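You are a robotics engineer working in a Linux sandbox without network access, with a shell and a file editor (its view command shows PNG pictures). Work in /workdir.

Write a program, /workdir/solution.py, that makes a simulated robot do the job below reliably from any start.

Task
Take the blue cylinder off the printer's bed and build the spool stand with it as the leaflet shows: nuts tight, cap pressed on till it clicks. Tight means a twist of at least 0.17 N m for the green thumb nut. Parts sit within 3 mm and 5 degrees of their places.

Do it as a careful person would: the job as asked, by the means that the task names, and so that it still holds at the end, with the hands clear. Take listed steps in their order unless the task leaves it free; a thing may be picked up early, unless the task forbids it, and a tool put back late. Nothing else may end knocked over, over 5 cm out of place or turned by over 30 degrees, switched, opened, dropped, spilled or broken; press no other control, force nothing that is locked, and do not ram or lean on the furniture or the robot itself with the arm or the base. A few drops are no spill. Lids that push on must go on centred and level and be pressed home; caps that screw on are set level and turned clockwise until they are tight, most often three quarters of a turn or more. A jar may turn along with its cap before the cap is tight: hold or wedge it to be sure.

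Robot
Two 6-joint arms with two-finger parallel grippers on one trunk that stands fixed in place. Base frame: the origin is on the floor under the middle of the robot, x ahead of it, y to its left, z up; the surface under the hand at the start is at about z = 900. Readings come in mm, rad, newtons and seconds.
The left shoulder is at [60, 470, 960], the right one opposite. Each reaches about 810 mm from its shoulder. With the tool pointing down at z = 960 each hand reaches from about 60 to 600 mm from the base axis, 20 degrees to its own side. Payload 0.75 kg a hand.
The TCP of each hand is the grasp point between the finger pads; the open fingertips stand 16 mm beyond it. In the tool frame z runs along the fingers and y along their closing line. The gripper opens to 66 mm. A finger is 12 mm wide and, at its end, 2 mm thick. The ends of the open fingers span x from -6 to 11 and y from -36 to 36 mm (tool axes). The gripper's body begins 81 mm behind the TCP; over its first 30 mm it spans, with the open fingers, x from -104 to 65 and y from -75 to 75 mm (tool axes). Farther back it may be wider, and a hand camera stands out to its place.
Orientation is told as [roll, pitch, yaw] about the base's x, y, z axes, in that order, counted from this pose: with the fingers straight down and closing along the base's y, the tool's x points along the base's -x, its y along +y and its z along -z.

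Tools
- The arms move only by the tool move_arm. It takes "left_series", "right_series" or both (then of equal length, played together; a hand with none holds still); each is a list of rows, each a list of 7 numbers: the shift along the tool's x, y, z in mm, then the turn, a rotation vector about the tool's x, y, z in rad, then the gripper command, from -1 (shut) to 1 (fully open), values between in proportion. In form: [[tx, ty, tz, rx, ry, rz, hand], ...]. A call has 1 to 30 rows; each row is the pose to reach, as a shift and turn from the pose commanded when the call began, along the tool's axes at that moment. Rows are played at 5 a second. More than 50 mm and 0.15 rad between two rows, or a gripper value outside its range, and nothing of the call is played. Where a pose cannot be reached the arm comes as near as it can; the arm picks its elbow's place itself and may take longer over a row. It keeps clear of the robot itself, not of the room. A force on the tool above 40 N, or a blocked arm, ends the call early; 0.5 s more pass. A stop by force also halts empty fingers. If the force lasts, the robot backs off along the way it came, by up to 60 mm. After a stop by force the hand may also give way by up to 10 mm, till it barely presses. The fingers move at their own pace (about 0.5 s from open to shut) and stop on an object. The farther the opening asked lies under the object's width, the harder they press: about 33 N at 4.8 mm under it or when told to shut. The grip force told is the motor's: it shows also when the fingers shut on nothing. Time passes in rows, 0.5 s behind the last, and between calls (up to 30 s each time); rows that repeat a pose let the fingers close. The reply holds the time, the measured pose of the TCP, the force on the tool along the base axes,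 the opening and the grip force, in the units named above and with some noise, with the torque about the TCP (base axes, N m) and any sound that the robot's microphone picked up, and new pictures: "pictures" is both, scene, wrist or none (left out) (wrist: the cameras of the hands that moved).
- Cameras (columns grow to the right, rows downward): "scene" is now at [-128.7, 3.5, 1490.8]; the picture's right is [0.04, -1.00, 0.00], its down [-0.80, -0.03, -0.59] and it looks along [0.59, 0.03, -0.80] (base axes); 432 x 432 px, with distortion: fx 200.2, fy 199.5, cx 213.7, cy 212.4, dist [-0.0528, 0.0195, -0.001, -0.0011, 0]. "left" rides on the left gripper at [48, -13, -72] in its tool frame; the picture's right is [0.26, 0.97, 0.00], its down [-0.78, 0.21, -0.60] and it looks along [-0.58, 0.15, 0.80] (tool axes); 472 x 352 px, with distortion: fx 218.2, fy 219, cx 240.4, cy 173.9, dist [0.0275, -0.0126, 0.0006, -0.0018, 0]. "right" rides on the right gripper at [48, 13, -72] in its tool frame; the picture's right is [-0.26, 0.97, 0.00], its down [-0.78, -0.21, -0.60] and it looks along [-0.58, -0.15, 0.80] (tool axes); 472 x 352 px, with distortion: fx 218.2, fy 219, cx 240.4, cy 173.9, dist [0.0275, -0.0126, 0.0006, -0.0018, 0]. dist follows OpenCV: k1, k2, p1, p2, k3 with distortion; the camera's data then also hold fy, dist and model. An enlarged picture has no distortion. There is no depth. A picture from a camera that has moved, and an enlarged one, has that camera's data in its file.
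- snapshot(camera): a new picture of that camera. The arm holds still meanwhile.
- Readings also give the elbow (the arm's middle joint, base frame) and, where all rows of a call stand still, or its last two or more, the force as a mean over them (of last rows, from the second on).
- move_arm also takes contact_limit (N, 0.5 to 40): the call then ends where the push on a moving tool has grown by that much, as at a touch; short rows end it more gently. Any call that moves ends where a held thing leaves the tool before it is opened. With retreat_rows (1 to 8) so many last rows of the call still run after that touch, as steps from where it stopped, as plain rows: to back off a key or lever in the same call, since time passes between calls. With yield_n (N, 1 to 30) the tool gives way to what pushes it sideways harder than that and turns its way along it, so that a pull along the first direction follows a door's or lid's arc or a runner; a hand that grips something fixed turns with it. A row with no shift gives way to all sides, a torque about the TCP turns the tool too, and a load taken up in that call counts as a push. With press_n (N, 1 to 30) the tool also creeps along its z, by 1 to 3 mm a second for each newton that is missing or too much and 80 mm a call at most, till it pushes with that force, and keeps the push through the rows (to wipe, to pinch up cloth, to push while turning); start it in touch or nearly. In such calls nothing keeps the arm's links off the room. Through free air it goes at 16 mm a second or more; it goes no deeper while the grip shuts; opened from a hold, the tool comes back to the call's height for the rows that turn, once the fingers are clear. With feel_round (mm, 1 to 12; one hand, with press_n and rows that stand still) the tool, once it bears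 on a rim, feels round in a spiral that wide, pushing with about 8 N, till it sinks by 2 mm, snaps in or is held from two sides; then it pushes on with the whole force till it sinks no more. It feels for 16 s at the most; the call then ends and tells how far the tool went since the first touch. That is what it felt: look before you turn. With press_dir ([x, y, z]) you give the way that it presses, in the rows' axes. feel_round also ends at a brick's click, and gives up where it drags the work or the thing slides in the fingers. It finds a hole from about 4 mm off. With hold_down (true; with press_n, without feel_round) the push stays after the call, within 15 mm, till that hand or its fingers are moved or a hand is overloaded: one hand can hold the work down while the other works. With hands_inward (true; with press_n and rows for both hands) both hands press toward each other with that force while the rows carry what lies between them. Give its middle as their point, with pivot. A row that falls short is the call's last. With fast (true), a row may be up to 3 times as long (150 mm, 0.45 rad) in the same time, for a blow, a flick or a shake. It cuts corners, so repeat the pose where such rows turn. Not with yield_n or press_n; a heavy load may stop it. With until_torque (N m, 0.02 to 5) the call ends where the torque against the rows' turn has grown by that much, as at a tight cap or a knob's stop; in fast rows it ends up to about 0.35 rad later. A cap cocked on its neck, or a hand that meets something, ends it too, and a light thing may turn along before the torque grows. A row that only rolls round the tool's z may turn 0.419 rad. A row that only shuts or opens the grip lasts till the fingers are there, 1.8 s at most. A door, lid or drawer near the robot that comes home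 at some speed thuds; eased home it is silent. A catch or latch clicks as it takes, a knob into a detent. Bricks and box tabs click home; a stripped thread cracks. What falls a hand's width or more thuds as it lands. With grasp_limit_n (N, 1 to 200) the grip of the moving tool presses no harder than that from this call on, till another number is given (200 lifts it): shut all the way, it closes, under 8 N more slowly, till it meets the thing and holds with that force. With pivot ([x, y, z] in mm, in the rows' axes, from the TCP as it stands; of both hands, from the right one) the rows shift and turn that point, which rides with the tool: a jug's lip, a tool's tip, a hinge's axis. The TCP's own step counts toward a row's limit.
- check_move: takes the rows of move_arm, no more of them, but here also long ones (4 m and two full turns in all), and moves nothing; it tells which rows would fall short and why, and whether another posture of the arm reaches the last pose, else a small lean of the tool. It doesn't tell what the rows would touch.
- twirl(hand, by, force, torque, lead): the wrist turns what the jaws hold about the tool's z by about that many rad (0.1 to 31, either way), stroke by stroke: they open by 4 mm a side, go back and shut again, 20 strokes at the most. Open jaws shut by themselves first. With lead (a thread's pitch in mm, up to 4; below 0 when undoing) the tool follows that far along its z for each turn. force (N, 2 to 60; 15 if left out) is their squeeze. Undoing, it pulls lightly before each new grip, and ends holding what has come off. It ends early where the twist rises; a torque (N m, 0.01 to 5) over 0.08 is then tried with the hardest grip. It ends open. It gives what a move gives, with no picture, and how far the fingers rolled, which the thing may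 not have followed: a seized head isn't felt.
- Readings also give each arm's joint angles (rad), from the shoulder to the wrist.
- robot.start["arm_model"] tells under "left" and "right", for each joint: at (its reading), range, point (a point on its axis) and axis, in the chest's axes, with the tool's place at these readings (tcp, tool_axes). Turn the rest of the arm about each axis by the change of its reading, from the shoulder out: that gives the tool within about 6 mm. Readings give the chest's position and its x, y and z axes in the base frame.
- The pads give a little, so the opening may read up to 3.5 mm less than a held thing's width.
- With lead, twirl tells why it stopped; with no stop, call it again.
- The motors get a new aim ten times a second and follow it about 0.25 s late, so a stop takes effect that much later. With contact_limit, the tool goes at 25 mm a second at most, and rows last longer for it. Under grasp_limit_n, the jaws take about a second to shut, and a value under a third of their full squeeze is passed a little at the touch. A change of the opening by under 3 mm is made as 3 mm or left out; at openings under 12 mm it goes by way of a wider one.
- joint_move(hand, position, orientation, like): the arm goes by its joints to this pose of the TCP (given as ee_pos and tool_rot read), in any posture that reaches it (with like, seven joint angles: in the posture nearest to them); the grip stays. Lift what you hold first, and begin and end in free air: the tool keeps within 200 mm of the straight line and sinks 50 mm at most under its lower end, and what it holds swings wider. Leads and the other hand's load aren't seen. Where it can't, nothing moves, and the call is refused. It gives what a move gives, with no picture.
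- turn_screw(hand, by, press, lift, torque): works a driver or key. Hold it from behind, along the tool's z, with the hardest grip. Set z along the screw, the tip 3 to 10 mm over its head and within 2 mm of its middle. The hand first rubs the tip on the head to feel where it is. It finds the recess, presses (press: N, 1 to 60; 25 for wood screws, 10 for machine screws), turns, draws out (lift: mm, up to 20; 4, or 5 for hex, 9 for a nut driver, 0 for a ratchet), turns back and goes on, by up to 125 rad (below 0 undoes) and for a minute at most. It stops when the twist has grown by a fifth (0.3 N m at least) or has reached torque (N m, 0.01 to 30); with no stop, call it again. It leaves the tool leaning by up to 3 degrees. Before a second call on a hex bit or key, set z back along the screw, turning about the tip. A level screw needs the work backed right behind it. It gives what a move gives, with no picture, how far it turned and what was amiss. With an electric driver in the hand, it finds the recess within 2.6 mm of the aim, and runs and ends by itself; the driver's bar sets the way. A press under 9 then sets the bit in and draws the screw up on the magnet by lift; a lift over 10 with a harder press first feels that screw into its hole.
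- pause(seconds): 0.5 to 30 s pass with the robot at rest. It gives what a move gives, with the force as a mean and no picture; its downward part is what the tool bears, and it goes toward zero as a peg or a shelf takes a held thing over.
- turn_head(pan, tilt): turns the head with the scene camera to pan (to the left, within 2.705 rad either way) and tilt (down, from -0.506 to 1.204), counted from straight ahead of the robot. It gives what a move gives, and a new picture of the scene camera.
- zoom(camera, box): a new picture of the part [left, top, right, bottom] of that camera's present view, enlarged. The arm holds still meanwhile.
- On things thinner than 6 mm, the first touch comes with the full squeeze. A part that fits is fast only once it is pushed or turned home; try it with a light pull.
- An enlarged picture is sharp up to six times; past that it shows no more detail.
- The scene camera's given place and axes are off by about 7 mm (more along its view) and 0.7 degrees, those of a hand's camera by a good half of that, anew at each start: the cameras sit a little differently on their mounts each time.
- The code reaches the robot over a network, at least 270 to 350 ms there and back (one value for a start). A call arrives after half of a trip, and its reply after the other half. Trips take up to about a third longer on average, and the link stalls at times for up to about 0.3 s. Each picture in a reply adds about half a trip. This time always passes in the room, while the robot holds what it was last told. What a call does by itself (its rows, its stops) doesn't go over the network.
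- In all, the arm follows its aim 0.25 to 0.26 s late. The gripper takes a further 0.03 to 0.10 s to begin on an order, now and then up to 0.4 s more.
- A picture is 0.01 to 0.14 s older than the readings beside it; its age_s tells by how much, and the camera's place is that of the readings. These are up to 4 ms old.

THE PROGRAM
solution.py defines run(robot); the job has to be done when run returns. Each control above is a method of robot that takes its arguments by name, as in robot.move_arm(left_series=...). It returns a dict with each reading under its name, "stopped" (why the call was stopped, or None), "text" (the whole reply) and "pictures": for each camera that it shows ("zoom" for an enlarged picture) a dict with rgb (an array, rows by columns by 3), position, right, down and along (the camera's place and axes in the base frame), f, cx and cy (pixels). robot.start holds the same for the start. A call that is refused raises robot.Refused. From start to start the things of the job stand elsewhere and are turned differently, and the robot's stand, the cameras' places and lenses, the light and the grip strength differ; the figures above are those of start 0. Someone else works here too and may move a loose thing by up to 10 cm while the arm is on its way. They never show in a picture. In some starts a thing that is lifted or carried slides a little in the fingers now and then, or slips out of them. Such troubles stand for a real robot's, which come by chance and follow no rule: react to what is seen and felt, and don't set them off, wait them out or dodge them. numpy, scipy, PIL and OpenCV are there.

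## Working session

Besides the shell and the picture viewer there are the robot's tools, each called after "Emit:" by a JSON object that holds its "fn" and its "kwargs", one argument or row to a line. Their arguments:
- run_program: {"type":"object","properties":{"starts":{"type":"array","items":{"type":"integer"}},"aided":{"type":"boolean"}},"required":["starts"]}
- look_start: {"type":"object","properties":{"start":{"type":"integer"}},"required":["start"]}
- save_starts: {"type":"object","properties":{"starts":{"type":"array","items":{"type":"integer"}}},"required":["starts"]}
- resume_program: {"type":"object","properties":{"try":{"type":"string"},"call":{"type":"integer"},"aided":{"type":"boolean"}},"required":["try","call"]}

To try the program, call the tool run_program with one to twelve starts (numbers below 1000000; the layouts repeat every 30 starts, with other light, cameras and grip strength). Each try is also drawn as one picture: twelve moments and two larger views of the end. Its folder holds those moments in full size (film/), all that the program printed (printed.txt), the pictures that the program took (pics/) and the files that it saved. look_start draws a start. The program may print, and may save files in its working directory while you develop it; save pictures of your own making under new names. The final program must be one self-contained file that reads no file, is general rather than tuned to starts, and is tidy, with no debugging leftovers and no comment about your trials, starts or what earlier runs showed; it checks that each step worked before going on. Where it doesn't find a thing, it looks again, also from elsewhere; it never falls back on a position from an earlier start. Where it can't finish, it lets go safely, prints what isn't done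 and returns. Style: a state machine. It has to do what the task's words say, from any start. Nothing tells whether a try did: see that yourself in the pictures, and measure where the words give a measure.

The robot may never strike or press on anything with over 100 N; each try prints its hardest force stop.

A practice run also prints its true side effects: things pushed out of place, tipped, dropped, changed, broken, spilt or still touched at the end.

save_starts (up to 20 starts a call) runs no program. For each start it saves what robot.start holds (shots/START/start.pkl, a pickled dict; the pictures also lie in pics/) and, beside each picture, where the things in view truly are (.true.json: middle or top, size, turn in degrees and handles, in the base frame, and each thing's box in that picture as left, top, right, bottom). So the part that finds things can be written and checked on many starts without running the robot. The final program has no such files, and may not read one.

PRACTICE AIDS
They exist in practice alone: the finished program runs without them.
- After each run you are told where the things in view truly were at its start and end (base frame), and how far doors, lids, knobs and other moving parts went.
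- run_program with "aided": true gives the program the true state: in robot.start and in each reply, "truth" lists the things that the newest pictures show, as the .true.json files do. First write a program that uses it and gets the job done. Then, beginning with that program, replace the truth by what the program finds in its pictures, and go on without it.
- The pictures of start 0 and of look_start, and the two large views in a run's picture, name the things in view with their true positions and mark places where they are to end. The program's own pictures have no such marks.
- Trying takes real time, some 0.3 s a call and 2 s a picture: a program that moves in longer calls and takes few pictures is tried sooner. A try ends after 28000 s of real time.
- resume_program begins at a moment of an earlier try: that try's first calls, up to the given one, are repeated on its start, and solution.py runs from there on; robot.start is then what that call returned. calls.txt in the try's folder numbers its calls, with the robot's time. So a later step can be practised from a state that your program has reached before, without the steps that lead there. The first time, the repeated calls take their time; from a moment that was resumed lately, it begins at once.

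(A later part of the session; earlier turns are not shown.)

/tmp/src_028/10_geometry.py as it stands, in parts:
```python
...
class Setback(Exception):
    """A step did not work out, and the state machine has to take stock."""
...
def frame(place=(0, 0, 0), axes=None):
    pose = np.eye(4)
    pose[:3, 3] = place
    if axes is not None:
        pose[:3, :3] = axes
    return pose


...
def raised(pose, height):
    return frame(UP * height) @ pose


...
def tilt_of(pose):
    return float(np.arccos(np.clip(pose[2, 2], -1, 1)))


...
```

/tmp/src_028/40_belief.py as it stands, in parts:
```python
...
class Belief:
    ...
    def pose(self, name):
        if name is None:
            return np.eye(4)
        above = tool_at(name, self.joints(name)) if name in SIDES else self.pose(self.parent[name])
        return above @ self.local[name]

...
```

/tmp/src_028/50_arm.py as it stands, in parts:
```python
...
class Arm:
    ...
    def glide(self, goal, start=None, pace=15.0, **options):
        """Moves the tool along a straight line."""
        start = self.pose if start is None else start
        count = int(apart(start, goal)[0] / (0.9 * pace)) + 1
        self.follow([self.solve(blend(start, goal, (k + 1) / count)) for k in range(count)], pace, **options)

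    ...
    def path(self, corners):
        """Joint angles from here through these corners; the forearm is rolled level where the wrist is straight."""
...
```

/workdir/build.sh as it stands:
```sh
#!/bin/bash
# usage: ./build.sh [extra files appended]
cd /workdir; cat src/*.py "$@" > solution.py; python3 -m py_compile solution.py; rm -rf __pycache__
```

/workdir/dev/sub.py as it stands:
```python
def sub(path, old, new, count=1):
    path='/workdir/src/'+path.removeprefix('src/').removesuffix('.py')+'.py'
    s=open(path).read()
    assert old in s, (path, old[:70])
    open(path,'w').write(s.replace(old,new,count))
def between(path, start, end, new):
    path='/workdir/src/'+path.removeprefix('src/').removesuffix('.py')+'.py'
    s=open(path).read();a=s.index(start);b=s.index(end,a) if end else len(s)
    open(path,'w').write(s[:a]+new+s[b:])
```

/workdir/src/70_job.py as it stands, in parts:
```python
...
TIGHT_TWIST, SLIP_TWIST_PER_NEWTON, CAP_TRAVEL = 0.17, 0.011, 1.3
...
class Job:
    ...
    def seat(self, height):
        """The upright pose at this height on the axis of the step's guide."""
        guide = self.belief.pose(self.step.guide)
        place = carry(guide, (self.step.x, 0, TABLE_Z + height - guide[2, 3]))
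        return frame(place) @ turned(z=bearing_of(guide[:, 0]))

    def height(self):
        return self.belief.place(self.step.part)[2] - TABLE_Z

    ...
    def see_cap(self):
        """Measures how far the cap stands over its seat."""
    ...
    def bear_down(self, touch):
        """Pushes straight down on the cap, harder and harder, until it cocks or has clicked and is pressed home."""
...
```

```bash
cd /workdir && cat src/70_job.py
```

```text
# ---------------------------------------------------------------- the job

@dataclass
class Step:
    """One picture of the leaflet. Heights are those of the part's underside over the bench.

    The part comes down from the top, meets the guide at the entry, slides down to where it lands,
    and is turned or pressed from there to its seat.
    """
    words: str
    kind: str
    guide: str
    top: float
    entry: float
    lands: float
    seat: float
    play: float
    x: float = 0.0
    part: str = None
    loose_gap: float = None
    setbacks: int = 0
    placed: bool = False
    done: bool = False

    @property
    def rise(self):
        return self.top + ARRIVAL - self.lands


THINGS = ("leaflet", "printer", "base", "platter", "clamp", "bearing", "cap", "nut a", "nut b", "cylinder")
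SHAFT_TOP, HOVER, ARRIVAL = PLATE_TOP + CYLINDER_HEIGHT, 5.0, 14.0
NUT_SEAT, NUT_ROOM, THREAD_LEAD = PLATE_TOP + POST_HEIGHT, WIDTH["nut"] + 13, 1 / (2 * np.pi)
TIGHT_TWIST, SLIP_TWIST_PER_NEWTON, CAP_TRAVEL = 0.17, 0.011, 1.3
IN_HAND = np.array([0.6, 0.6, 0.6, 0.015, 0.015, 0.015])
SLID = np.array([5, 1, 5, 0.05, 0.14, 0.05])
LANDED = np.array([1.5, 1.5, 3, 0.02, 0.02, 0.02])
HOLDS = [(x, y, PLATE_TOP) for x in (-76, -45, 45, 76) for y in (-42, 42)]
CALIBRATION_LOOKS = ((0, 0.45, 250), (-0.9, 0.6, 170), (0, 0.2, 130), (0.9, 0.6, 170), (0, 0.65, 110))
SWINGS = (0.22, -0.22, 0.45, -0.45, 0.72, -0.72, 1.05, -1.05)
TRIES_PER_STEP = 12
TROUBLES = (Setback, LookupError, ValueError)


class Job:
    """The state machine: each state is a method that returns the next one."""

    def __init__(self, robot):
        self.rig = Rig(robot)
        self.belief, self.arms, self.scout = self.rig.belief, self.rig.arms, Scout(self.rig)
        self.steps = [
            Step("cylinder in the ring", "cylinder", "base", 72, RING_TOP, PLATE_TOP, PLATE_TOP, 1.0),
            Step("clamp on the studs", "clamp", "base", 138, STUD_TOP, PLATE_TOP, PLATE_TOP, 0.6),
            Step("first nut tight", "nut", "base", 76, STUD_TOP, 52, NUT_SEAT, 0.6, -STUD_X),
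            Step("second nut tight", "nut", "base", 76, STUD_TOP, 52, NUT_SEAT, 0.6, STUD_X),
            Step("bearing on the shaft", "bearing", "cylinder", SHAFT_TOP + HOVER, SHAFT_TOP, 64, 64, 1.0),
            Step("platter on the shaft", "platter", "cylinder", SHAFT_TOP + HOVER, SHAFT_TOP, 76, 76, 0.8),
            Step("cap pressed on", "cap", "cylinder", SHAFT_TOP + HOVER, SHAFT_TOP, 137.5, 135.5, 0.8)]
        self.step, self.arm, self.plan, self.heading = self.steps[0], self.arms["right"], None, 0
        self.uncalibrated, self.source = list(self.arms.values()), np.eye(4)

    def run(self):
        state = self.survey
        while state:
            try:
                state = state()
            except TROUBLES as setback:
                print(f"{self.step.words}: {setback}")
                self.step.setbacks += 1
                state = self.recover
            if state and self.step.setbacks >= TRIES_PER_STEP:
                state = self.finish

    # ---- states

    def survey(self):
        for arm in self.arms.values():
            arm.swing_to_rest()
        self.rig.face_table()
        for _ in range(2):
            self.scout.glance([name for name in THINGS if name not in self.belief.things()])
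        return self.choose

    def choose(self):
        """Picks the first step of the leaflet that is not done, with the part, arm and grip for it."""
        if all(step.done for step in self.steps):
            return self.finish
        if not self.arm.held:
            self.step = next(step for step in self.steps if not step.done)
        step, self.rig.whim = self.step, max(self.step.setbacks - 1, 0)
        if self.missing():
            return self.search
        if self.uncalibrated:
            return self.calibrate
        if self.arm.held:
            return self.bring
        if step.placed:
            return self.check
        self.plan = min(self.transfer(part, self.belief.pose(part)) for part in self.parts())
        if self.plan.cost == np.inf:
            self.plan = min(self.relay(part) for part in self.parts())
        if self.plan.cost == np.inf:
            self.belief.forget(self.parts()[0])
            raise Setback("no arm can get at the part")
        self.use(self.plan.side)
        return self.take

    def search(self):
        name = self.missing()
        if self.scout.find(name):
            return self.choose
        print(f"The {kind_of(name)} is nowhere to be seen.")
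        return self.finish

    def calibrate(self):
        """Looks at the base from several sides, which tells the errors of an arm's joints and camera."""
        arm = self.use(self.uncalibrated[0].side)
        for look in CALIBRATION_LOOKS:
            if self.scout.approach(arm, self.belief.place("base"), *look) \
                    and not self.belief.see(self.rig.views([arm.camera], ["base"]), "base"):
                arm.rest()
                self.see_stand(self.rig.views([SCENE], ["base"]))
        self.uncalibrated.pop(0)
        return self.choose

    def take(self):
        """Goes at the part with two looks on the way, grips it and lifts it."""
        arm, plan, belief, part = self.arm, self.plan, self.belief, self.plan.part
        planned = plan.tool(belief.pose(part))
        arm.grip = jaw_room(part)
        arm.move(arm.solve(way_in(planned)))
        for distance in (22, 0):
            belief.loosen(part, NUDGED)
            seen = belief.see(self.rig.views([arm.camera], [part], 16), part, 3 * NUDGED) \
                or self.scout.find_nearby(part, [arm.camera, SCENE])
            if not seen or (apart(planned, grasp := plan.tool(belief.pose(part))) > (14, 0.2)).any():
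                raise Setback("the part is no longer where it was")
            arm.glide(backed(grasp, distance), push=None if distance else 0)
        arm.settle(grasp, 1.5, 2.5, 2)
        arm.open_to(0)
        self.step.part = arm.held = part
        self.source, self.rig.clicked, self.step.loose_gap = belief.pose(part), False, None
        belief.loosen(part, NUDGED)
        belief.attach(part, arm.side)
        if not self.holds():
            raise Setback("the fingers did not close on the part")
        for pose in way_out(arm.pose):
            arm.glide(pose)
        belief.loosen(part, 2 * IN_HAND)
        self.see_load(self.rig.views([arm.camera], [part]))
        return self.bring

    def bring(self):
        """Carries the part to the top of its guide."""
        arm, step = self.arm, self.step
        room = Room(self.rig, arm.side, ignore=[arm.held])
        ends = [arm.holding(pose) for pose in headings(arm.side, arm.held, self.seat(step.lands))]
        self.lift_off()
        _, self.heading = room.best([(end, raised(end, step.rise)) for end in ends], arm.opening + 8)
        if self.heading is None:
            return self.set_aside
        arm.move(arm.solve(self.carrying(step.top + ARRIVAL)))
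        return self.fit

    def fit(self):
        """Lines the part up with its guide, lowers it and lets it go."""
        arm, step = self.arm, self.step
        if step.top > step.entry + HOVER:
            self.line_up(step.top, 2.0)
            arm.glide(self.carrying(step.entry + HOVER + 2))
        self.line_up(step.entry + HOVER, step.play)
        if self.lower() > max(step.entry - 3, step.lands + 3.5):
            raise Setback("the part does not go onto its guide")
        self.let_go()
        step.placed = True
        return self.check

    def check(self):
        """Measures whether the part has come to lie where it should."""
        step, belief, part = self.step, self.belief, self.step.part
        if self.arm.resting:
            self.scout.approach(self.arm, self.seat(step.lands)[:3, 3], 0, 0.5, 130)
        views = self.rig.views([SCENE, self.arm.camera], self.stand() + [part])
        if part == "clamp":
            belief.put("cylinder", "base", frame(UP * PLATE_TOP), (0.7, 0.7, 0.2, 0.003, 0.003, 0.003))
        self.see_stand(views)
        left_at = belief.relative(part, "base")[0]
        belief.put(part, "base", inverse(belief.pose("base")) @ self.seat(step.lands), LANDED)
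        if not belief.see(views, part, 2 * LANDED, [left_at]):
            step.placed = False
            belief.forget(part)
            raise Setback("the part is not on the stand")
        askew = tilt_of(belief.pose(part)) > (0.12 if step.kind == "nut" else 0.06)
        if askew or self.off_axis() > 3.5 or self.height() > step.lands + 3:
            step.placed = False
            belief.attach(part, None)
            raise Setback("the part has not gone down to its place")
        if step.lands > step.seat:
            return self.steady if step.kind == "nut" else self.press
        belief.pin(part, step.guide, self.seat(step.seat), (2 * step.play, 2 * step.play, 0.2, 0.003, 0.003))
        step.done = True
        return self.choose

    def steady(self):
        """Brings one hand to the nut, while the other holds the base down so that it cannot turn along."""
        self.plan = plan_stroke(self.rig, self.step.part, self.seat(NUT_SEAT + 2))
        if self.plan.cost == np.inf:
            raise Setback("no arm has room to turn the nut")
        arm, helper = self.arms[self.plan.side], self.arms[OTHER[self.plan.side]]
        postures = [arm.solve(self.at_nut(turn)) for turn in np.linspace(0, self.plan.sweep, 7)]
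        hold = plan_press(self.rig, helper.side, "base", HOLDS, postures=postures)
        if hold.cost < np.inf:
            touch = hold.tool(self.belief.pose("base"))
            helper.grip = 0
            helper.move(helper.solve(raised(touch, 35)))
            helper.glide(raised(touch, 4))
            helper.glide(touch, pace=4, push=12)
        else:
            helper.rest()
        self.arm, arm.grip = arm, NUT_ROOM
        arm.move(arm.solve(backed(self.at_nut(self.plan.sweep / 2), 40)))
        self.see_nut()
        arm.glide(self.at_nut(self.plan.sweep / 2))
        self.stroke_back()
        return self.spin

    def spin(self):
        """Runs the nut down its stud in long strokes until it is just short of its seat."""
        gap, advance = self.see_nut()[0], self.plan.sweep * THREAD_LEAD
        while (strokes := int(min(gap - 0.5, 1.9) / advance)) > 0:
            for _ in range(strokes):
                self.stroke(0, self.plan.sweep, 0)
                self.stroke_back()
            expected, gap = gap - strokes * advance, self.see_nut()[0]
            if gap > expected + 1.2:
                raise Setback("the nut does not run down its stud")
            gap = (gap + expected) / 2
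        return self.tighten

    def tighten(self):
        """Turns on in short strokes until the nut sinks no more and its ribs stand still under the slipping pads.

        A stroke moves a free nut on by some ribs and a half, and the next one meets the ribs as they were left.
        The twist is read against a stroke with open jaws. Where the joints' friction hides it, or the ribs
        still creep, further slipping strokes have to prove it.
        """
        sweep = RIB * (np.clip(self.plan.sweep // RIB, 2, 4) - 0.5)
        twists, ribs, gaps, stalls = [], [], [], 0
        for jaws, start in zip([NUT_ROOM] + [0] * 24, itertools.cycle((0, RIB / 2))):
            self.stroke(start, sweep, jaws)
            twists.append(self.twist())
            slip_twist = SLIP_TWIST_PER_NEWTON * self.arm.reading("gripper_force")
            self.stroke_back(RIB / 2 - start)
            for series, value in zip((gaps, ribs), self.see_nut()):
                series.append(value)
            sinking = len(gaps) < 6 or -np.polyfit(range(6), gaps[-6:], 1)[0] > 0.45 * sweep * THREAD_LEAD
            stalls = 0 if sinking else stalls + 1
            still = len(list(itertools.takewhile(lambda turn: abs(wrapped(turn, RIB)) < RIB / 6, np.diff(ribs[::-1]))))
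            felt_twist = max(twists[-5:]) - twists[0]
            proven_twist = max(felt_twist * (still > 2), slip_twist * (still > 3 or stalls > 4))
            if stalls and proven_twist > TIGHT_TWIST and np.mean(gaps[-3:]) < 1.3:
                break
        else:
            raise Setback("the nut does not get tight")
        print(f"{self.step.words}: it turns no further, and the wrist felt {felt_twist:.2f} N m")
        self.step.done = True
        self.stroke_back(self.plan.sweep / 2)
        for arm in self.arms.values():
            if not arm.resting:
                arm.back_off()
        self.scout.clear_view()
        return self.choose

    def press(self):
        """Presses on the cap with the shut fingertips; where it cocks instead of clicking, nearer to its high side."""
        step, belief = self.step, self.belief
        self.plan = min(plan_press(self.rig, side, step.part, [UP * CAP_HEIGHT], [step.part, "cylinder", OTHER[side]])
                        for side in SIDES)
        if self.plan.cost == np.inf:
            raise Setback("no arm can get at the cap")
        arm = self.use(self.plan.side)
        arm.grip = FULL_OPENING
        arm.move(arm.solve(raised(self.plan.tool(belief.pose(step.part)), 35)))
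        gap = self.see_cap()
        if step.loose_gap is None:
            step.loose_gap = CAP_TRAVEL if self.rig.clicked else gap
        touch = self.plan.tool(belief.pose(step.part))
        for _ in range(4):
            arm.glide(raised(touch, 7), jaws=0)
            arm.settle(raised(touch, 6), 1.0)
            self.bear_down(touch)
            if self.rig.clicked:
                break
            arm.glide(raised(touch, 7))
            touch = frame(np.clip(-30 * belief.pose(step.part)[:3, 2], (-3, -3, 0), (3, 3, 0))) @ touch
        arm.glide(raised(touch, 35))
        arm.open_to(FULL_OPENING)
        return self.inspect

    def inspect(self):
        """Measures whether the cap sits home; one that has clicked without going down is taken off again."""
        step, gap = self.step, self.see_cap()
        if not self.rig.clicked:
            raise Setback("the cap has not clicked")
        if step.loose_gap - gap < 0.4 * CAP_TRAVEL or tilt_of(self.belief.pose(step.part)) > 0.07:
            step.placed = False
            self.belief.attach(step.part, None)
            raise Setback("the cap does not sit home")
        print(f"{step.words}: it has clicked and gone down by {step.loose_gap - gap:.1f} mm")
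        step.done = True
        return self.choose

    def set_aside(self):
        """Puts the part down on the bench, if it can be done so that an arm can take it from there to the stand."""
        arm, part = self.arm, self.arm.held
        self.lift_off()
        neatly = ([arm.holding(pose) for pose in headings(arm.side, part, layover)]
                  for layover in self.layovers(part, self.source))
        anyhow = ([arm.grounded(tool_pose(spot, heading_to(arm.side, spot), lean)) for lean in LOW_LEANS]
                  for spot in self.scout.bare_spots(40))
        for ends in itertools.chain(neatly, anyhow):
            cost, best = Room(self.rig, arm.side, [part]).best([(end, raised(end, 35)) for end in ends], jaw_room(part))
            if cost < AWKWARD:
                break
        else:
            raise Setback("there is no place to set the part down")
        arm.move(arm.solve(raised(ends[best], 35)))
        self.see_load(self.rig.views([arm.camera], [part]))
        arm.glide(raised(arm.grounded(ends[best]), -1.5), pace=6, push=0)
        self.let_go()
        self.belief.forget(part)
        self.step.setbacks += 1
        return self.choose

    def recover(self):
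        """After a setback: goes on with a part that is still in the hand or grips it anew, or else clears the hand."""
        arm = self.arm
        if SCENE not in self.belief.local:
            return self.survey
        if arm.held and self.holds():
            return self.choose if self.step.setbacks % 3 else self.set_aside
        if arm.held:
            self.step.placed = self.off_axis() < 25
            self.belief.attach(arm.held, None)
            if not self.step.placed:
                self.belief.forget(arm.held)
            arm.held = None
        for arm in (arm, self.arms[OTHER[arm.side]]):
            if not arm.resting:
                arm.open_to(max(arm.opening + 10, arm.grip))
                arm.back_off()
        self.scout.clear_view()
        return self.choose

    def finish(self):
        """Puts down what is still held, takes the hands away and tells what is not done."""
        for action in [self.set_aside] * bool(self.arm.held) + [arm.rest for arm in self.arms.values()]:
            try:
                action()
            except TROUBLES as setback:
                print(f"Clearing up: {setback}")
        undone = [step.words for step in self.steps if not step.done]
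        print("Not done: " + ", ".join(undone) if undone else "The spool stand is built.")

    # ---- parts and places

    def stand(self):
        return ["base"] + [name for name in self.belief.things() if self.belief.parent[name] == "base"]

    def wanted(self):
        """The names of the parts that would do for this step."""
        names = ("nut a", "nut b") if self.step.kind == "nut" else (self.step.kind,)
        return [self.step.part] if self.step.part else [name for name in names if name not in self.stand()]

    def parts(self):
        return [name for name in self.wanted() if name in self.belief.things()]

    def missing(self):
        needed = ["base"] + ["printer"] * (self.step.kind == "cylinder") + self.wanted()[:1] * (not self.parts())
        return next((name for name in needed if name not in self.belief.things()), None)

    def seat(self, height):
        """The upright pose at this height on the axis of the step's guide."""
        guide = self.belief.pose(self.step.guide)
        place = carry(guide, (self.step.x, 0, TABLE_Z + height - guide[2, 3]))
        return frame(place) @ turned(z=bearing_of(guide[:, 0]))

    def height(self):
        return self.belief.place(self.step.part)[2] - TABLE_Z

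    def off_axis(self):
        return length(self.belief.place(self.step.part) - self.seat(self.height())[:3, 3])

    def transfer(self, part, source):
        return plan_transfer(self.rig, part, source, self.seat(self.step.lands), self.step.rise)

    def relay(self, part):
        """A plan for taking a part that cannot go straight to its seat to a layover on the bench."""
        source = self.belief.pose(part)
        if plan_transfer(self.rig, part, source, source, 35).cost == np.inf:
            return Plan()
        plans = (plan_transfer(self.rig, part, source, layover, 35) for layover in self.layovers(part, source))
        return min(itertools.islice((plan for plan in plans if plan.cost < np.inf), 3), default=Plan())

    def layovers(self, part, source):
        """Poses on the bench, at a part's source or on bare spots, from which an arm can take it to its seat."""
        shape, others = shape_of(part), [name for name in self.belief.things() if name != part]
        spots = [(*carry(source, shape.middle)[:2], TABLE_Z)]
        spots += self.scout.bare_spots(length(shape.skin[:, :2]).max() + 20)
        for tilt, spot in itertools.product((0, ON_SIDE) if ON_SIDE in shape.tilts else (0,), spots):
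            for turn in np.arange(8 if tilt else 1 if shape.round else 4) * np.pi / 4:
                pose = frame(spot) @ turned(z=bearing_of(source[:, 0]) + turn) @ shape.lying(tilt)
                if all(self.belief.distance(name, carry(pose, shape.skin)).min() > 5 for name in others) \
                        and self.transfer(part, pose).cost < np.inf:
                    yield pose

    def see_stand(self, views):
        """Measures the stand anew, or finds it again if it has been pushed; gives the parts seen in place."""
        self.belief.loosen("base", NUDGED / 4)
        seen = [name for name in self.stand() if self.belief.see(views, name)]
        if not (seen or self.belief.see(views, "base", 3 * NUDGED) or self.scout.find_nearby("base", [SCENE])):
            raise Setback("the stand is out of sight")
        return seen

    def see_load(self, views):
        """Whether the views show the part in the hand, which may have slid or swung round between the pads."""
        belief, part, pads = self.belief, self.arm.held, frame(5 * UP)
        belief.loosen(part, IN_HAND)
        return belief.see(views, part, SLID, [pads @ turned(y=y) @ inverse(pads) @ belief.local[part] for y in SWINGS])

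    def see_part_and_stand(self):
        views = self.rig.views([self.arm.camera, SCENE], self.stand() + [self.arm.held])
        if not self.see_load(views):
            raise Setback("the part in the hand cannot be made out")
        seen = self.see_stand(views)
        if self.step.kind == "clamp":
            self.steps[0].done = "cylinder" in seen or self.belief.see(views, "cylinder", LANDED) > 0
            if not self.steps[0].done:
                raise Setback("the cylinder no longer stands in its ring")

    def see_cap(self):
        """Measures how far the cap stands over its seat."""
        self.belief.loosen("cap", (1.5, 1.5, 2, 0.06, 0.06, 0))
        self.belief.loosen("base", NUDGED / 2)
        views = self.rig.views([self.arm.camera], self.stand())
        if not {name: self.belief.see(views, name) for name in self.stand()}["cap"]:
            raise Setback("the cap cannot be made out")
        return self.height() - self.step.seat

    # ---- handling

    def use(self, side):
        """Makes this arm the working one, with the other out of its way."""
        for arm in self.arms.values():
            if arm.side != side:
                arm.rest()
        self.arm = self.arms[side]
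        return self.arm

    def holds(self):
        return -4.5 < self.arm.opening - WIDTH[kind_of(self.arm.held)] < 2

    def carrying(self, height):
        """The pose of the tool that holds the part upright on the axis of its seat."""
        return self.arm.holding(headings(self.arm.side, self.arm.held, self.seat(height))[self.heading])

    def line_up(self, height, play):
        arm = self.arm
        for _ in range(3):
            self.see_part_and_stand()
            shift, turn = apart(arm.pose, self.carrying(self.height()))
            if shift > 25 or turn > 0.2:
                raise Setback("the part and the stand are far out of line")
            arm.settle(self.carrying(height), play)
            if shift < 3 + play and turn < 0.04:
                break

    def lower(self):
        """Lowers the part in stages, circling under a light push where it catches; gives the height it gets to."""
        arm, step = self.arm, self.step
        first, last = step.entry - 7, step.lands + (2 if step.kind == "cap" else -2)
        stages = [step.entry + HOVER, *np.linspace(first, last, 1 + int(np.ceil((first - last) / 12)))]
        for above, below in zip(stages, stages[1:]):
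            goal, through = self.carrying(below), max(below + 4, step.lands + 2.5)
            arm.glide(goal, self.carrying(above), pace=5, push=0)
            for radius in (0.8, 1.6, 2.6):
                if self.height() > through:
                    ring = [frame(shift) @ goal for shift in circle(radius, 0, 10)]
                    arm.follow([arm.solve(pose) for pose in ring + ring[:1] + [goal]], push=0)
            if self.height() > through:
                arm.glide(self.carrying(self.height()), push=0)
                break
        return self.height()

    def lift_off(self):
        """Draws the part in the hand straight up off its guide, if it is on it."""
        if self.off_axis() < 25 and self.height() < self.step.top:
            self.arm.glide(raised(self.arm.pose, self.step.top - self.height()))

    def let_go(self):
        arm = self.arm
        self.belief.attach(arm.held, None)
        arm.held = None
        arm.open_to(arm.opening + 13)
        arm.back_off()

    def bear_down(self, touch):
        """Pushes straight down on the cap, harder and harder, until it cocks or has clicked and is pressed home."""
        arm, goal = self.arm, touch
        for force in (2, 7, 11, 15, 19, 22):
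            arm.glide(goal, pace=4, push=force)
            if self.rig.clicked and force >= 15 or arm.reading("ft_force")[2] > 28:
                return
            self.see_cap()
            if tilt_of(self.belief.pose("cap")) > 0.1:
                return
            drift = (arm.pose - touch)[:2, 3]
            goal = frame((*(goal[:2, 3] - 0.6 * drift), arm.pose[2, 3] - 1), touch[:3, :3])

    def at_nut(self, turn):
        return self.plan.tool(self.belief.pose(self.step.part), turn)

    def stroke(self, start, sweep, jaws):
        """Sets the jaws and swings the hand clockwise about the nut's axis."""
        arm = self.arm
        arm.settle(self.at_nut(start), 2.2, 2.5, 2)
        turns = start + np.linspace(0, sweep, 2 + int(sweep / 0.135))[1:]
        arm.follow([arm.solve(self.at_nut(turn)) for turn in turns], push=0 if jaws else 1.5, jaws=jaws)
        if arm.opening < WIDTH["nut"] - 5:
            raise Setback("the fingers have lost the nut")

    def stroke_back(self, to=0.0):
        arm, middle = self.arm, self.plan.sweep / 2
        now = middle + wrapped(bearing_of(self.at_nut(middle)[:, 1]) - bearing_of(arm.pose[:, 1]))
        turns = np.linspace(now, to, 2 + int(abs(now - to) / 0.24))[1:]
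        arm.follow([arm.solve(self.at_nut(turn)) for turn in turns], jaws=NUT_ROOM, fast=True)

    def twist(self):
        """The torque on the hand about the nut's axis in N m, with the friction of the joints in it."""
        arm = self.arm
        lever = (arm.pose[:3, 3] - self.belief.place(self.step.part)) / 1000
        return (arm.reading("wrist_torque") + np.cross(lever, arm.reading("ft_force")))[2]

    def see_nut(self):
        """Measures how far the nut still stands over its seat, and how its ribs are turned on the base."""
        belief, nut = self.belief, self.step.part
        belief.loosen("base", NUDGED / 2)
        belief.loosen(nut, (0.1, 0.1, 1, 0.005, 0.005, 0))
        views = list(filter(None, [self.rig.view(self.arm.camera, carry(belief.pose(nut), circle(45, -20, 8)))]))
        belief.see(views, "base")
        belief.see(views, "clamp")
        if not belief.see(views, nut, LANDED):
            raise Setback("the nut cannot be made out")
        pose = frame(belief.place(nut), belief.pose("base")[:3, :3])
        return self.height() - self.step.seat, rib_angle(views[0], inverse(belief.pose(self.arm.camera)) @ pose)


def run(robot):
    Job(robot).run()
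```

```bash
cd /workdir && python3 - <<'EOF'
import sys
sys.path.insert(0,'dev')
from sub import sub
sub('70_job',"""    loose_gap: float = None
""","")
sub('70_job',"""        self.uncalibrated, self.source = list(self.arms.values()), np.eye(4)
""","""        self.uncalibrated, self.source = list(self.arms.values()), np.eye(4)
        self.loose_gaps, self.clicked_gaps = [], []
""")
sub('70_job',"""        self.source, self.rig.clicked, self.step.loose_gap = belief.pose(part), False, None
""","""        self.source, self.rig.clicked, self.loose_gaps = belief.pose(part), False, []
""")
sub('70_job',"""        gap = self.see_cap()
        if step.loose_gap is None:
            step.loose_gap = CAP_TRAVEL if self.rig.clicked else gap
""","""        self.see_cap()
""")
sub('70_job',"""            self.bear_down(touch)
            if self.rig.clicked:
                break
            arm.glide(raised(touch, 7))
            touch = frame(np.clip(-30 * belief.pose(step.part)[:3, 2], (-3, -3, 0), (3, 3, 0))) @ touch
""","""            self.bear_down(touch)
            arm.glide(raised(touch, 7))
            if self.rig.clicked:
                break
            touch = frame(np.clip(-30 * belief.pose(step.part)[:3, 2], (-3, -3, 0), (3, 3, 0))) @ touch
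        self.see_cap()
""")
sub('70_job',"""        step, gap = self.step, self.see_cap()
        if not self.rig.clicked:
            raise Setback("the cap has not clicked")
        if step.loose_gap - gap < 0.4 * CAP_TRAVEL or tilt_of(self.belief.pose(step.part)) > 0.07:
""","""        self.see_cap()
        if not self.rig.clicked:
            raise Setback("the cap has not clicked")
        step, sunk = self.step, np.mean(self.loose_gaps[:2] or CAP_TRAVEL) - np.mean(self.clicked_gaps[-2:])
        if sunk < 0.4 * CAP_TRAVEL or tilt_of(self.belief.pose(step.part)) > 0.07:
""")
sub('70_job',"""gone down by {step.loose_gap - gap:.1f} mm""","""gone down by {sunk:.1f} mm""")
sub('70_job','''        """Measures how far the cap stands over its seat."""''','''        """Measures and notes how far the cap stands over its seat."""''')
sub('70_job',"""            raise Setback("the cap cannot be made out")
        return self.height() - self.step.seat
""","""            raise Setback("the cap cannot be made out")
        (self.clicked_gaps if self.rig.clicked else self.loose_gaps).append(self.height() - self.step.seat)
""")
EOF
grep -n "loose_gap\|see_cap" src/*.py dev/tail.py; cat dev/tail.py; cat src/60_plan.py
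```

```text
src/70_job.py:59:        self.loose_gaps, self.clicked_gaps = [], []
src/70_job.py:141:        self.source, self.rig.clicked, self.loose_gaps = belief.pose(part), False, []
src/70_job.py:283:        self.see_cap()
src/70_job.py:293:        self.see_cap()
src/70_job.py:300:        self.see_cap()
src/70_job.py:303:        step, sunk = self.step, np.mean(self.loose_gaps[:2] or CAP_TRAVEL) - np.mean(self.clicked_gaps[-2:])
src/70_job.py:440:    def see_cap(self):
src/70_job.py:447:        (self.clicked_gaps if self.rig.clicked else self.loose_gaps).append(self.height() - self.step.seat)
src/70_job.py:513:            self.see_cap()
dev/tail.py:75:wrap(Job,'see_cap',lambda s,r:T(f'  capgap {r:.2f} tilt {tilt_of(s.belief.pose("cap")):.3f} clicked {s.rig.clicked}',[(t['centre'][2],t.get('tilt')) for t in LOG.truth if t['name']=='end cap']))


# ======== DEV TAIL
import pickle, traceback, time, sys
np.set_printoptions(precision=1, suppress=True, linewidth=220)
TN={'base':'spool stand base','cylinder':'blue cylinder','clamp':'cone clamp','bearing':'platter bearing','platter':'spool platter','nut':'green thumb nut','cap':'end cap'}
MID={'base':31.5,'cylinder':68,'clamp':25,'bearing':6,'platter':26,'nut':7.5,'cap':10.5}
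TRACE=open('trace.txt','w')
class Log:
    def __init__(s,robot):
        s.r=robot;s.start=robot.start;s.Refused=robot.Refused;s.f=open('log.pkl','wb');s.n=0;s.truth=[];s.t=0;s.put('start',{},robot.start)
    def put(s,name,kw,r):
        d={k:v for k,v in r.items() if k!='pictures'}
        d['pictures']={c:{k:v for k,v in p.items() if k!='rgb'} for c,p in r.get('pictures',{}).items()}
        pickle.dump((s.n,name,kw,d),s.f);s.f.flush()
        if r.get('truth'): s.truth=r['truth']
        s.t=r.get('time_s',s.t)
    def __getattr__(s,name):
        def f(**kw):
            s.n+=1
            r=getattr(s.r,name)(**kw);s.put(name,kw,r)
            if name!='zoom':
                extra=[l for l in r['text'].split('\n') if l and not l.startswith(('left_','right_','time_s','chest','head pan','truth'))]
                extra=[l for l in extra if not l.startswith('stops so far') and 'mean over' not in l and 'joints allow a turn' not in l]
                extra=[l.replace('; the commanded pose is now the measured one','') for l in extra]
                if extra: T('   TEXT',' | '.join(extra)[:300])
            return r
        return f
def T(*a):
    print(f'{LOG.n:4d} {LOG.t:6.1f}',*a,file=TRACE);TRACE.flush()
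def truth_of(name):
    b=JOB.belief
    if kind_of(name) not in TN or name not in b.local: return ''
    c=carry(b.pose(name),(0,0,MID[kind_of(name)]))
    ts=[t for t in LOG.truth if t['name']==TN[kind_of(name)]]
    if not ts: return ''
    t=min(ts,key=lambda t:length(c-t['centre']))
    return f" e{c-t['centre']} tilt{np.degrees(tilt_of(b.pose(name))):.0f}/{t.get('tilt')}"
def wrap(cls,name,after):
    old=getattr(cls,name)
    def new(self,*a,**k):
        r=old(self,*a,**k);after(self,r,*a,**k);return r
    new.__name__=name
    setattr(cls,name,new)
def snap(b): return dict(parent=dict(b.parent),local=dict(b.local),slot=dict(b.slot),spread=b.spread.astype(np.float32),read=dict(b.read),zero={k:v.copy() for k,v in b.zero.items()})
wrap(Belief,'accept',lambda s,r,view,name,fit:T(f"  see {view.camera[:1]} {name} {'ok' if r else 'NO'} q{fit.quality:.2f} s{fit.share:.2f} c{fit.contrast:.0f}"+truth_of(name)))
wrap(Rig,'view',lambda s,r,*a,**k:r and LOG.put('view',dict(camera=r.camera,balls=r.balls,wedges=r.wedges,belief=snap(s.belief)),{}))
def _fol(s,r,path,*a,**k):
    g=tool_at(s.side,path[-1]);p=tool_at(s.side,s.joints)
    T(f"  go {s.side[0]} {g[:3,3]} miss{p[:3,3]-g[:3,3]} dq{((s.joints-path[-1])*1000).round().astype(int)} F{s.reading('ft_force').round().astype(int)} Tz{s.reading('wrist_torque')[2]} o{s.opening}")
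    LOG.put('cmd',dict(side=s.side,command=s.command,read=s.belief.read[s.side],goal=path[-1]-s.belief.zero[s.side],free=k.get('push') is None),{})
wrap(Arm,'follow',_fol)
wrap(Arm,'open_to',lambda s,r,o:T(f"  grip {s.side[0]} {o} -> {s.opening} {s.reading('gripper_force')}"))
def dump(job,name):
    d=dict(state=name,n=LOG.n,belief=snap(job.belief),steps=[dict(vars(s)) for s in job.steps],step=job.steps.index(job.step),arm=job.arm.side,plan=job.plan and dict(vars(job.plan)),
      arms={k:{a:v for a,v in vars(arm).items() if a not in('rig','belief')} for k,arm in job.arms.items()},unc=[a.side for a in job.uncalibrated],
      plain={k:v for k,v in vars(job).items() if isinstance(v,(int,float,str,np.integer,np.ndarray))},heard=job.rig.clicked,
      reply={k:v for k,v in job.rig.reply.items() if k not in('pictures','truth')},lenses={c:{k:v for k,v in p.items() if k!='rgb'} for c,p in LOG.start['pictures'].items()})
    d['belief']['spread']=job.belief.spread
    LOG.put('state',d,{})
def _state(name):
    old=getattr(Job,name)
    def new(self,*a):
        t=self.plan;dump(self,name)
        T('STATE',name,self.step.words,f"{t.side} {t.part} cost{t.cost:.1f} lean{np.pi-tilt_of(t.grip):.2f} h{t.grip[2,3]:.0f} hd{t.heading} sw{t.sweep:.2f}" if name in('take','spin','inspect') else '',f'real{time.time()-T0:.0f}')
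        try: return old(self,*a)
        except Setback as e:
            T('SETBACK',e);print(f'[{LOG.n}]',end=' ');raise
    new.__name__=name
    setattr(Job,name,new)
for _n in 'survey choose search calibrate take bring fit check steady spin tighten press inspect set_aside recover finish right'.split():
    if hasattr(Job,_n): _state(_n)
def nuts(): return [(t['centre'][2],t['yaw']) for t in LOG.truth if 'stand base' in t['name'] or 'nut' in t['name'] and length(t['centre']-JOB.belief.place(JOB.step.part))<30]
wrap(Job,'see_nut',lambda s,r:T(f'  gap {r[0]:.2f} {np.degrees(r[1]):.1f}',nuts()))
wrap(Job,'see_cap',lambda s,r:T(f'  capgap {r:.2f} tilt {tilt_of(s.belief.pose("cap")):.3f} clicked {s.rig.clicked}',[(t['centre'][2],t.get('tilt')) for t in LOG.truth if t['name']=='end cap']))
wrap(Job,'twist',lambda s,r:T(f'  twist {r:.2f}'))
wrap(Job,'lower',lambda s,r:T(f'  lowered {r:.1f} of {s.step.lands}'))
BLOB=None;T0=time.time()
def run(robot):
    global LOG,JOB
    LOG=Log(robot);t0=time.process_time()
    try:
        if BLOB:
            import base64,zlib
            d=pickle.loads(zlib.decompress(base64.b64decode(BLOB)));LOG.n=d['n']
            LOG.start=dict(d['reply'],pictures={k:dict(p,rgb=np.zeros((432,432,3) if k=='scene' else (352,472,3),np.uint8)) for k,p in d['lenses'].items()})
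            JOB=j=Job(LOG);vars(j.belief).update(d['belief']);vars(j).update(d['plain']);j.rig.clicked=bool(d['heard'])
            for s,v in zip(j.steps,d['steps']): vars(s).update({k:v[k] for k in('part','placed','done')})
            for k,v in d['arms'].items(): vars(j.arms[k]).update(v)
            j.step,j.arm,j.plan,j.uncalibrated=j.steps[d['step']],j.arms[d['arm']],d['plan'] and Plan(**d['plan']),[j.arms[k] for k in d['unc']]
            j.survey=getattr(j,d['state'])
        else: JOB=Job(LOG)
        JOB.run()
    except Exception:
        print(traceback.format_exc()[-700:]);T(traceback.format_exc())
    T('zero',{k:(v*1000).round() for k,v in JOB.belief.zero.items()})
    print('calls',LOG.n,'cpu',round(time.process_time()-t0),'real',round(time.time()-T0))
# ---------------------------------------------------------------- planning

LIFT, PULL_IN = np.array([0, -1, 0, 0, 1, 0]), np.array([0, -0.65, 1, 0, -0.35, 0])
SWERVES = sorted(np.arange(-12, 13) * 0.15, key=abs)
LOW_LEANS = (0.4, 0.55, 0.7, 0.8, 0.88)
FINGER_COUNT = 2 * len(FINGER_BALLS)
TIPPED, AWKWARD = 0.2, 25.0
CHANCE = np.random.default_rng(0)


def pinch(height, lean, depth=9.0, x=0.0, skew=0.0):
    """The tool's pose in a part's frame, with the pads touching it so deep beyond the tool's centre."""
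    return tool_pose((x, 0, height), skew, lean) @ frame(-UP * depth)


GRIPS = {
    "cylinder": [pinch(height, lean, 3) for height in (70, 80, 92, 106) for lean in (1.1, 1.3, 1.5, 1.6, 1.7)],
    "clamp": [pinch(23, lean, 6, -STUD_X, skew) for lean in (0.65, 0.78, 0.9, 1.0) for skew in (-0.2, 0, 0.2)],
    "nut": [pinch(13, lean) for lean in LOW_LEANS],
    "bearing": [pinch(13, lean) for lean in LOW_LEANS],
    "platter": [pinch(38, lean, 4) for lean in (0.2, 0.4, 0.55, 0.7, 0.85, 1.0, 1.15)],
    "cap": [pinch(14.5, lean, 7) for lean in (0.2, 0.4, 0.55, 0.7, 0.8, 0.9)],
}
ALL_ROUND = [sign * lean for lean in (1.0, 1.15, ON_SIDE, 2.0, 2.45) for sign in (-1, 1)]
RIGHTING_GRIPS = {
    "clamp": [pinch(26, lean, 8, -STUD_X, skew) for lean in (-0.3, 0, 0.25, 0.45, 0.6) for skew in (-0.2, 0, 0.2)],
    "nut": [pinch(9 + 4.5 * np.cos(lean), lean) for lean in ALL_ROUND],
    "cap": [pinch(10.5 + 2 * np.cos(lean), lean, 7) for lean in ALL_ROUND],
}
WIDTH = {"cylinder": 30.0, "clamp": 18.4, "nut": 24.6, "bearing": 54.6, "platter": 50.0, "cap": 42.2}


def backed(pose, distance):
    return pose @ frame(-UP * distance)


def posture(side, pose):
    """The joint angles for a pose of the tool, or None where they pass a limit or the wrist is nearly straight."""
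    q = joints_for(side, pose)
    if q is None or (q < JOINT_LOW).any() or (q > JOINT_HIGH).any() or abs(q[4]) < min(0.1 + abs(q[3]), 0.25):
        return None
    return q


class Room:
    """What one arm has to keep clear of: the things, and the other arm as it stands or in some postures."""

    def __init__(self, rig, side, ignore=(), load=None, postures=()):
        belief, other = rig.belief, rig.arms[OTHER[side]]
        self.arm, self.side, self.whim = rig.arms[side], side, rig.whim
        self.things = [(inverse(belief.pose(name)), shape_of(name)) for name in belief.things()
                       if name not in ignore and name != load]
        self.load = carry(belief.local[load], shape_of(load).skin) if load else np.zeros((0, 3))
        postures = postures or [REST[other.side] if other.side in ignore else other.joints]
        self.other = np.vstack([body_balls(other.side, q, FULL_OPENING) for q in postures])

    def gap(self, q, opening):
        """The least distance of the arm and its load from things.

        The fingers may come near to the table; a load that nears the bench's edge counts as a little too near.
        """
        balls = body_balls(self.side, q, opening)
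        heights = balls[:, 2] - balls[:, 3] - TABLE_Z
        gap = min(40, 2 * heights[FINGER_COUNT:].min(), 10 * heights[:FINGER_COUNT].min(),
                  (cdist(balls[:, :3], self.other[:, :3]) - balls[:, 3:] - self.other[:, 3]).min() - 25)
        if len(self.load):
            load = carry(tool_at(self.side, q), self.load)
            gap = min(gap, 19 + (load[:, 0].mean() - BENCH_EDGE) / 12)
            balls = np.vstack([balls, np.pad(load, ((0, 0), (0, 1)))])
        for to_thing, shape in self.things:
            local = carry(to_thing, balls[:, :3])
            near = length(local) < length(shape.skin).max() + balls[:, 3] + gap
            if near.any():
                gap = min(gap, *((solid.distance(local[near]) - balls[near, 3]).min() for solid in shape.bulk))
        return gap

    def cost(self, pose, opening):
        """How awkward a pose of the tool is: near to things, to full stretch or to a straight wrist."""
        q = posture(self.side, pose)
        if q is None or (gap := self.gap(q, opening)) < -6:
            return np.inf
        return (max(20 - gap, 0) / 7) ** 2 + (max(1 - q[2], 0) / 0.2) ** 2 + q[3] ** 2 + 0.1 * q[5] ** 2 \
            + 3 * max(0.35 - abs(q[4]), 0)

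    def best(self, choices, opening):
        """Of several lists of poses, the cost and the index of the least awkward, give or take a whim."""
        least, best = np.inf, None
        for index, poses in enumerate(choices):
            total = self.whim * CHANCE.random()
            for pose in poses:
                total += self.cost(pose, opening)
                if total >= least:
                    break
            else:
                if len({joints_for(self.side, pose)[4] > 0 for pose in poses}) == 1:
                    least, best = total, index
        return least, best

    def route(self, end):
        """A path to these joint angles that is lifted, pulled in and bent aside as far as things demand."""
        start, opening = self.arm.joints, max(self.arm.grip, self.arm.opening)
        wanted = min(25, self.gap(start, opening), self.gap(end, opening)) - 1
        least, best = 22, None
        skims = ((route, 3) for route in self.skims(start, end))
        detours = ((route, 30 * scatter) for scatter in np.linspace(0, 0.5, 6)
                   for route in self.detours(start, end, scatter))
        for route, bearable in itertools.chain(skims if len(self.load) else (), detours):
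            path, lack = self.arm.path(route), 0
            way = np.minimum(*(length((path - q) * (450, 450, 300, 150, 150, 80)) for q in (start, end)))
            if all((lack := max(lack, min(25, wanted + 0.15 * gone) - self.gap(q, opening))) < least
                   for q, gone in zip(path, way)):
                least, best = lack, path
            if least <= bearable:
                break
        if best is None:
            raise Setback(f"the {self.side} arm finds no clear way")
        return best

    def skims(self, start, end):
        """Lists of corners that take a load straight over the bench, those first from which it would fall least."""
        first, last = (tool_at(self.side, q) for q in (start, end))
        shares = np.linspace(0, 1, 2 + int(apart(first, last) @ (1 / 28, 3)))
        poses = [blend(first, last, share) for share in shares]
        profiles = [np.interp(shares, (climb, climb + 0.2), (first[2, 3] + early, last[2, 3] + late))
                    for early in (15, 45, 80, 140) for late in (0, 15, 40, 90) for climb in np.arange(0, 0.7, 0.1)]
        for heights in sorted(profiles, key=sum):
            corners = (posture(self.side, raised(pose, height - pose[2, 3])) for pose, height in zip(poses, heights))
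            yield [q for q in corners if q is not None] + [end]

    def detours(self, start, end, scatter):
        """Lists of corners by which the joints might go to an end, the shortest first."""
        near = length(tool_at(self.side, start)[:3, 3] - tool_at(self.side, end)[:3, 3]) < 120
        routes, aside = [[end]] if near else [], np.eye(6)[0] * np.sign(end[0] - start[0])
        for height, pull, first, last in itertools.product((1000, 1060, 1120, 1190), (0, 0.5, 1.2), *[(0, 0.25)] * 2):
            corners = [start + first * aside, end - last * aside] + scatter * CHANCE.uniform(-1, 1, (2, 6))
            routes.append([self.lifted(q.clip(JOINT_LOW, JOINT_HIGH), height, pull) for q in corners] + [end])
        return sorted(routes, key=lambda route: length(np.diff([start] + route, axis=0)).sum())

    def vantage(self, place, swerve, lean, distance):
        """A pose from which the hand's camera faces a place, drawn back as far as the reach demands, or None."""
        heading = heading_to(self.side, place)
        pose = backed(tool_pose(place, heading + swerve, lean), distance)
        poses = (frame(-back * turned(z=heading)[:3, 0]) @ pose for back in range(0, 200, 20))
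        return next((pose for pose in poses if self.cost(pose, FULL_OPENING) < 2.5), None)

    def lifted(self, q, height, pull):
        q = q + PULL_IN * np.clip(2.0 - q[2], 0, pull)
        while tool_at(self.side, q)[2, 3] < height and q[1] > -0.9:
            q = np.minimum(q + 0.03 * LIFT, JOINT_HIGH)
        return q


def headings(side, name, pose):
    """The ways in which a part may be taken to be turned about its own axis, for an arm to grip it."""
    place, tipped = frame(pose[:3, 3]), tilt_of(pose) > TIPPED
    if kind_of(name) == "clamp":
        return [(pose if tipped else place @ turned(z=bearing_of(pose[:, 0]))) @ turned(z=turn) for turn in (0, np.pi)]
    if tipped:
        level = bearing_of(-pose[2]) if tilt_of(pose) < np.pi - 2 * TIPPED else 0
        return [pose @ turned(z=level + turn) for turn in np.linspace(0, 2 * np.pi, len(SWERVES))]
    return [place @ turned(z=heading_to(side, pose[:, 3]) + swerve) for swerve in SWERVES]


def grips(part, pose):
    return GRIPS[kind_of(part)] + (RIGHTING_GRIPS.get(kind_of(part), []) if tilt_of(pose) > TIPPED else [])


def jaw_room(part):
    return min(WIDTH[kind_of(part)] + 20, FULL_OPENING)


def way_in(grasp):
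    return backed(grasp, 125 if in_printer(grasp) else 65)


def way_out(grasp):
    if not in_printer(grasp):
        return [raised(grasp, 35)]
    return [raised(grasp, 11), frame(15 * UP - 170 * grasp[:3, 2] * (1, 1, 0)) @ grasp]


def in_printer(grasp):
    return grasp[0, 3] > 600 and grasp[2, 3] > TABLE_Z + BED_HEIGHT


@dataclass(order=True)
class Plan:
    """How an arm goes at a part: with which grip, and from which of the part's headings."""
    cost: float = np.inf
    side: str = field(default=None, compare=False)
    part: str = field(default=None, compare=False)
    grip: np.ndarray = field(default=None, compare=False)
    heading: int = field(default=0, compare=False)
    sweep: float = field(default=0.0, compare=False)
    spot: tuple = field(default=(0, 0, 0), compare=False)

    def tool(self, pose, turn=0.0):
        """The tool's pose with the part at this pose and turned on clockwise by so much."""
        return headings(self.side, self.part, pose @ frame(self.spot))[self.heading] @ turned(z=-turn) @ self.grip


def plan_transfer(rig, part, source, target, rise):
    """The best arm and grip for taking a part from one pose and lowering it from a rise onto another."""
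    plans = [Plan()]
    for side in SIDES:
        room = Room(rig, side, ignore=[part, OTHER[side]])
        for grip in grips(part, source):
            grasps = [pose @ grip for pose in headings(side, part, source)]
            take, heading = room.best([(grasp, way_in(grasp), way_out(grasp)[-1]) for grasp in grasps], jaw_room(part))
            if take < min(plans).cost:
                ends = [pose @ grip for pose in headings(side, part, target)]
                put, _ = room.best([(end, raised(end, rise)) for end in ends], WIDTH[kind_of(part)] + 8)
                plans.append(Plan(take + put, side, part, grip, heading))
    return min(plans)


def plan_stroke(rig, nut, pose):
    """The best arm and grip for turning a nut at this pose, with the sweep that it has room for."""
    plans, order = [Plan()], np.argsort(SWERVES)
    for side, lean in itertools.product(SIDES, LOW_LEANS + (0.97, 1.06, 1.15)):
        room, poses, grip = Room(rig, side, [nut, OTHER[side]]), headings(side, nut, pose), pinch(14.5, lean, x=2)
        costs = [room.cost(poses[k] @ grip, WIDTH["nut"] + 10) for k in order]
        for low, high in itertools.combinations(range(len(order)), 2):
            sweep = SWERVES[order[high]] - SWERVES[order[low]]
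            plans.append(Plan(max(costs[low:high + 1]) + 8 / sweep, side, nut, grip, order[high], sweep))
    return min(plans)


def plan_press(rig, side, part, spots, ignore=(), postures=()):
    """The best way for an arm to press on one of these spots of a part with the edge of its shut fingertips."""
    plans, room = [Plan()], Room(rig, side, ignore, postures=postures)
    for spot, lean in itertools.product(spots, (0.25,) + LOW_LEANS):
        grip = tool_pose((0, 0, 0), 0, lean) @ frame((-9.5, 0, -FINGERTIP))
        poses = [pose @ grip for pose in headings(side, part, rig.belief.pose(part) @ frame(spot))]
        cost, heading = room.best([(raised(pose, 9), raised(pose, 35)) for pose in poses[:13]], 0)
        plans.append(Plan(cost + 2 * lean, side, part, grip, heading, spot=spot))
    return min(plans)
```

```bash
cd /workdir && sed -i "s/capgap {r:.2f} tilt/capgap {s.height()-s.step.seat:.2f} tilt/" dev/tail.py && ./build.sh && python3 dev/lint.py; ./build.sh dev/tail.py && python3 -c "import ast;ast.parse(open('solution.py').read())" && rm -rf /tmp/src_029 && cp -r src /tmp/src_029 && df -h /workdir | tail -1
```

```text
attr? self SIGHT_STEPS 487
/dev/vda        252G  6.1G   76G   8% /
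```

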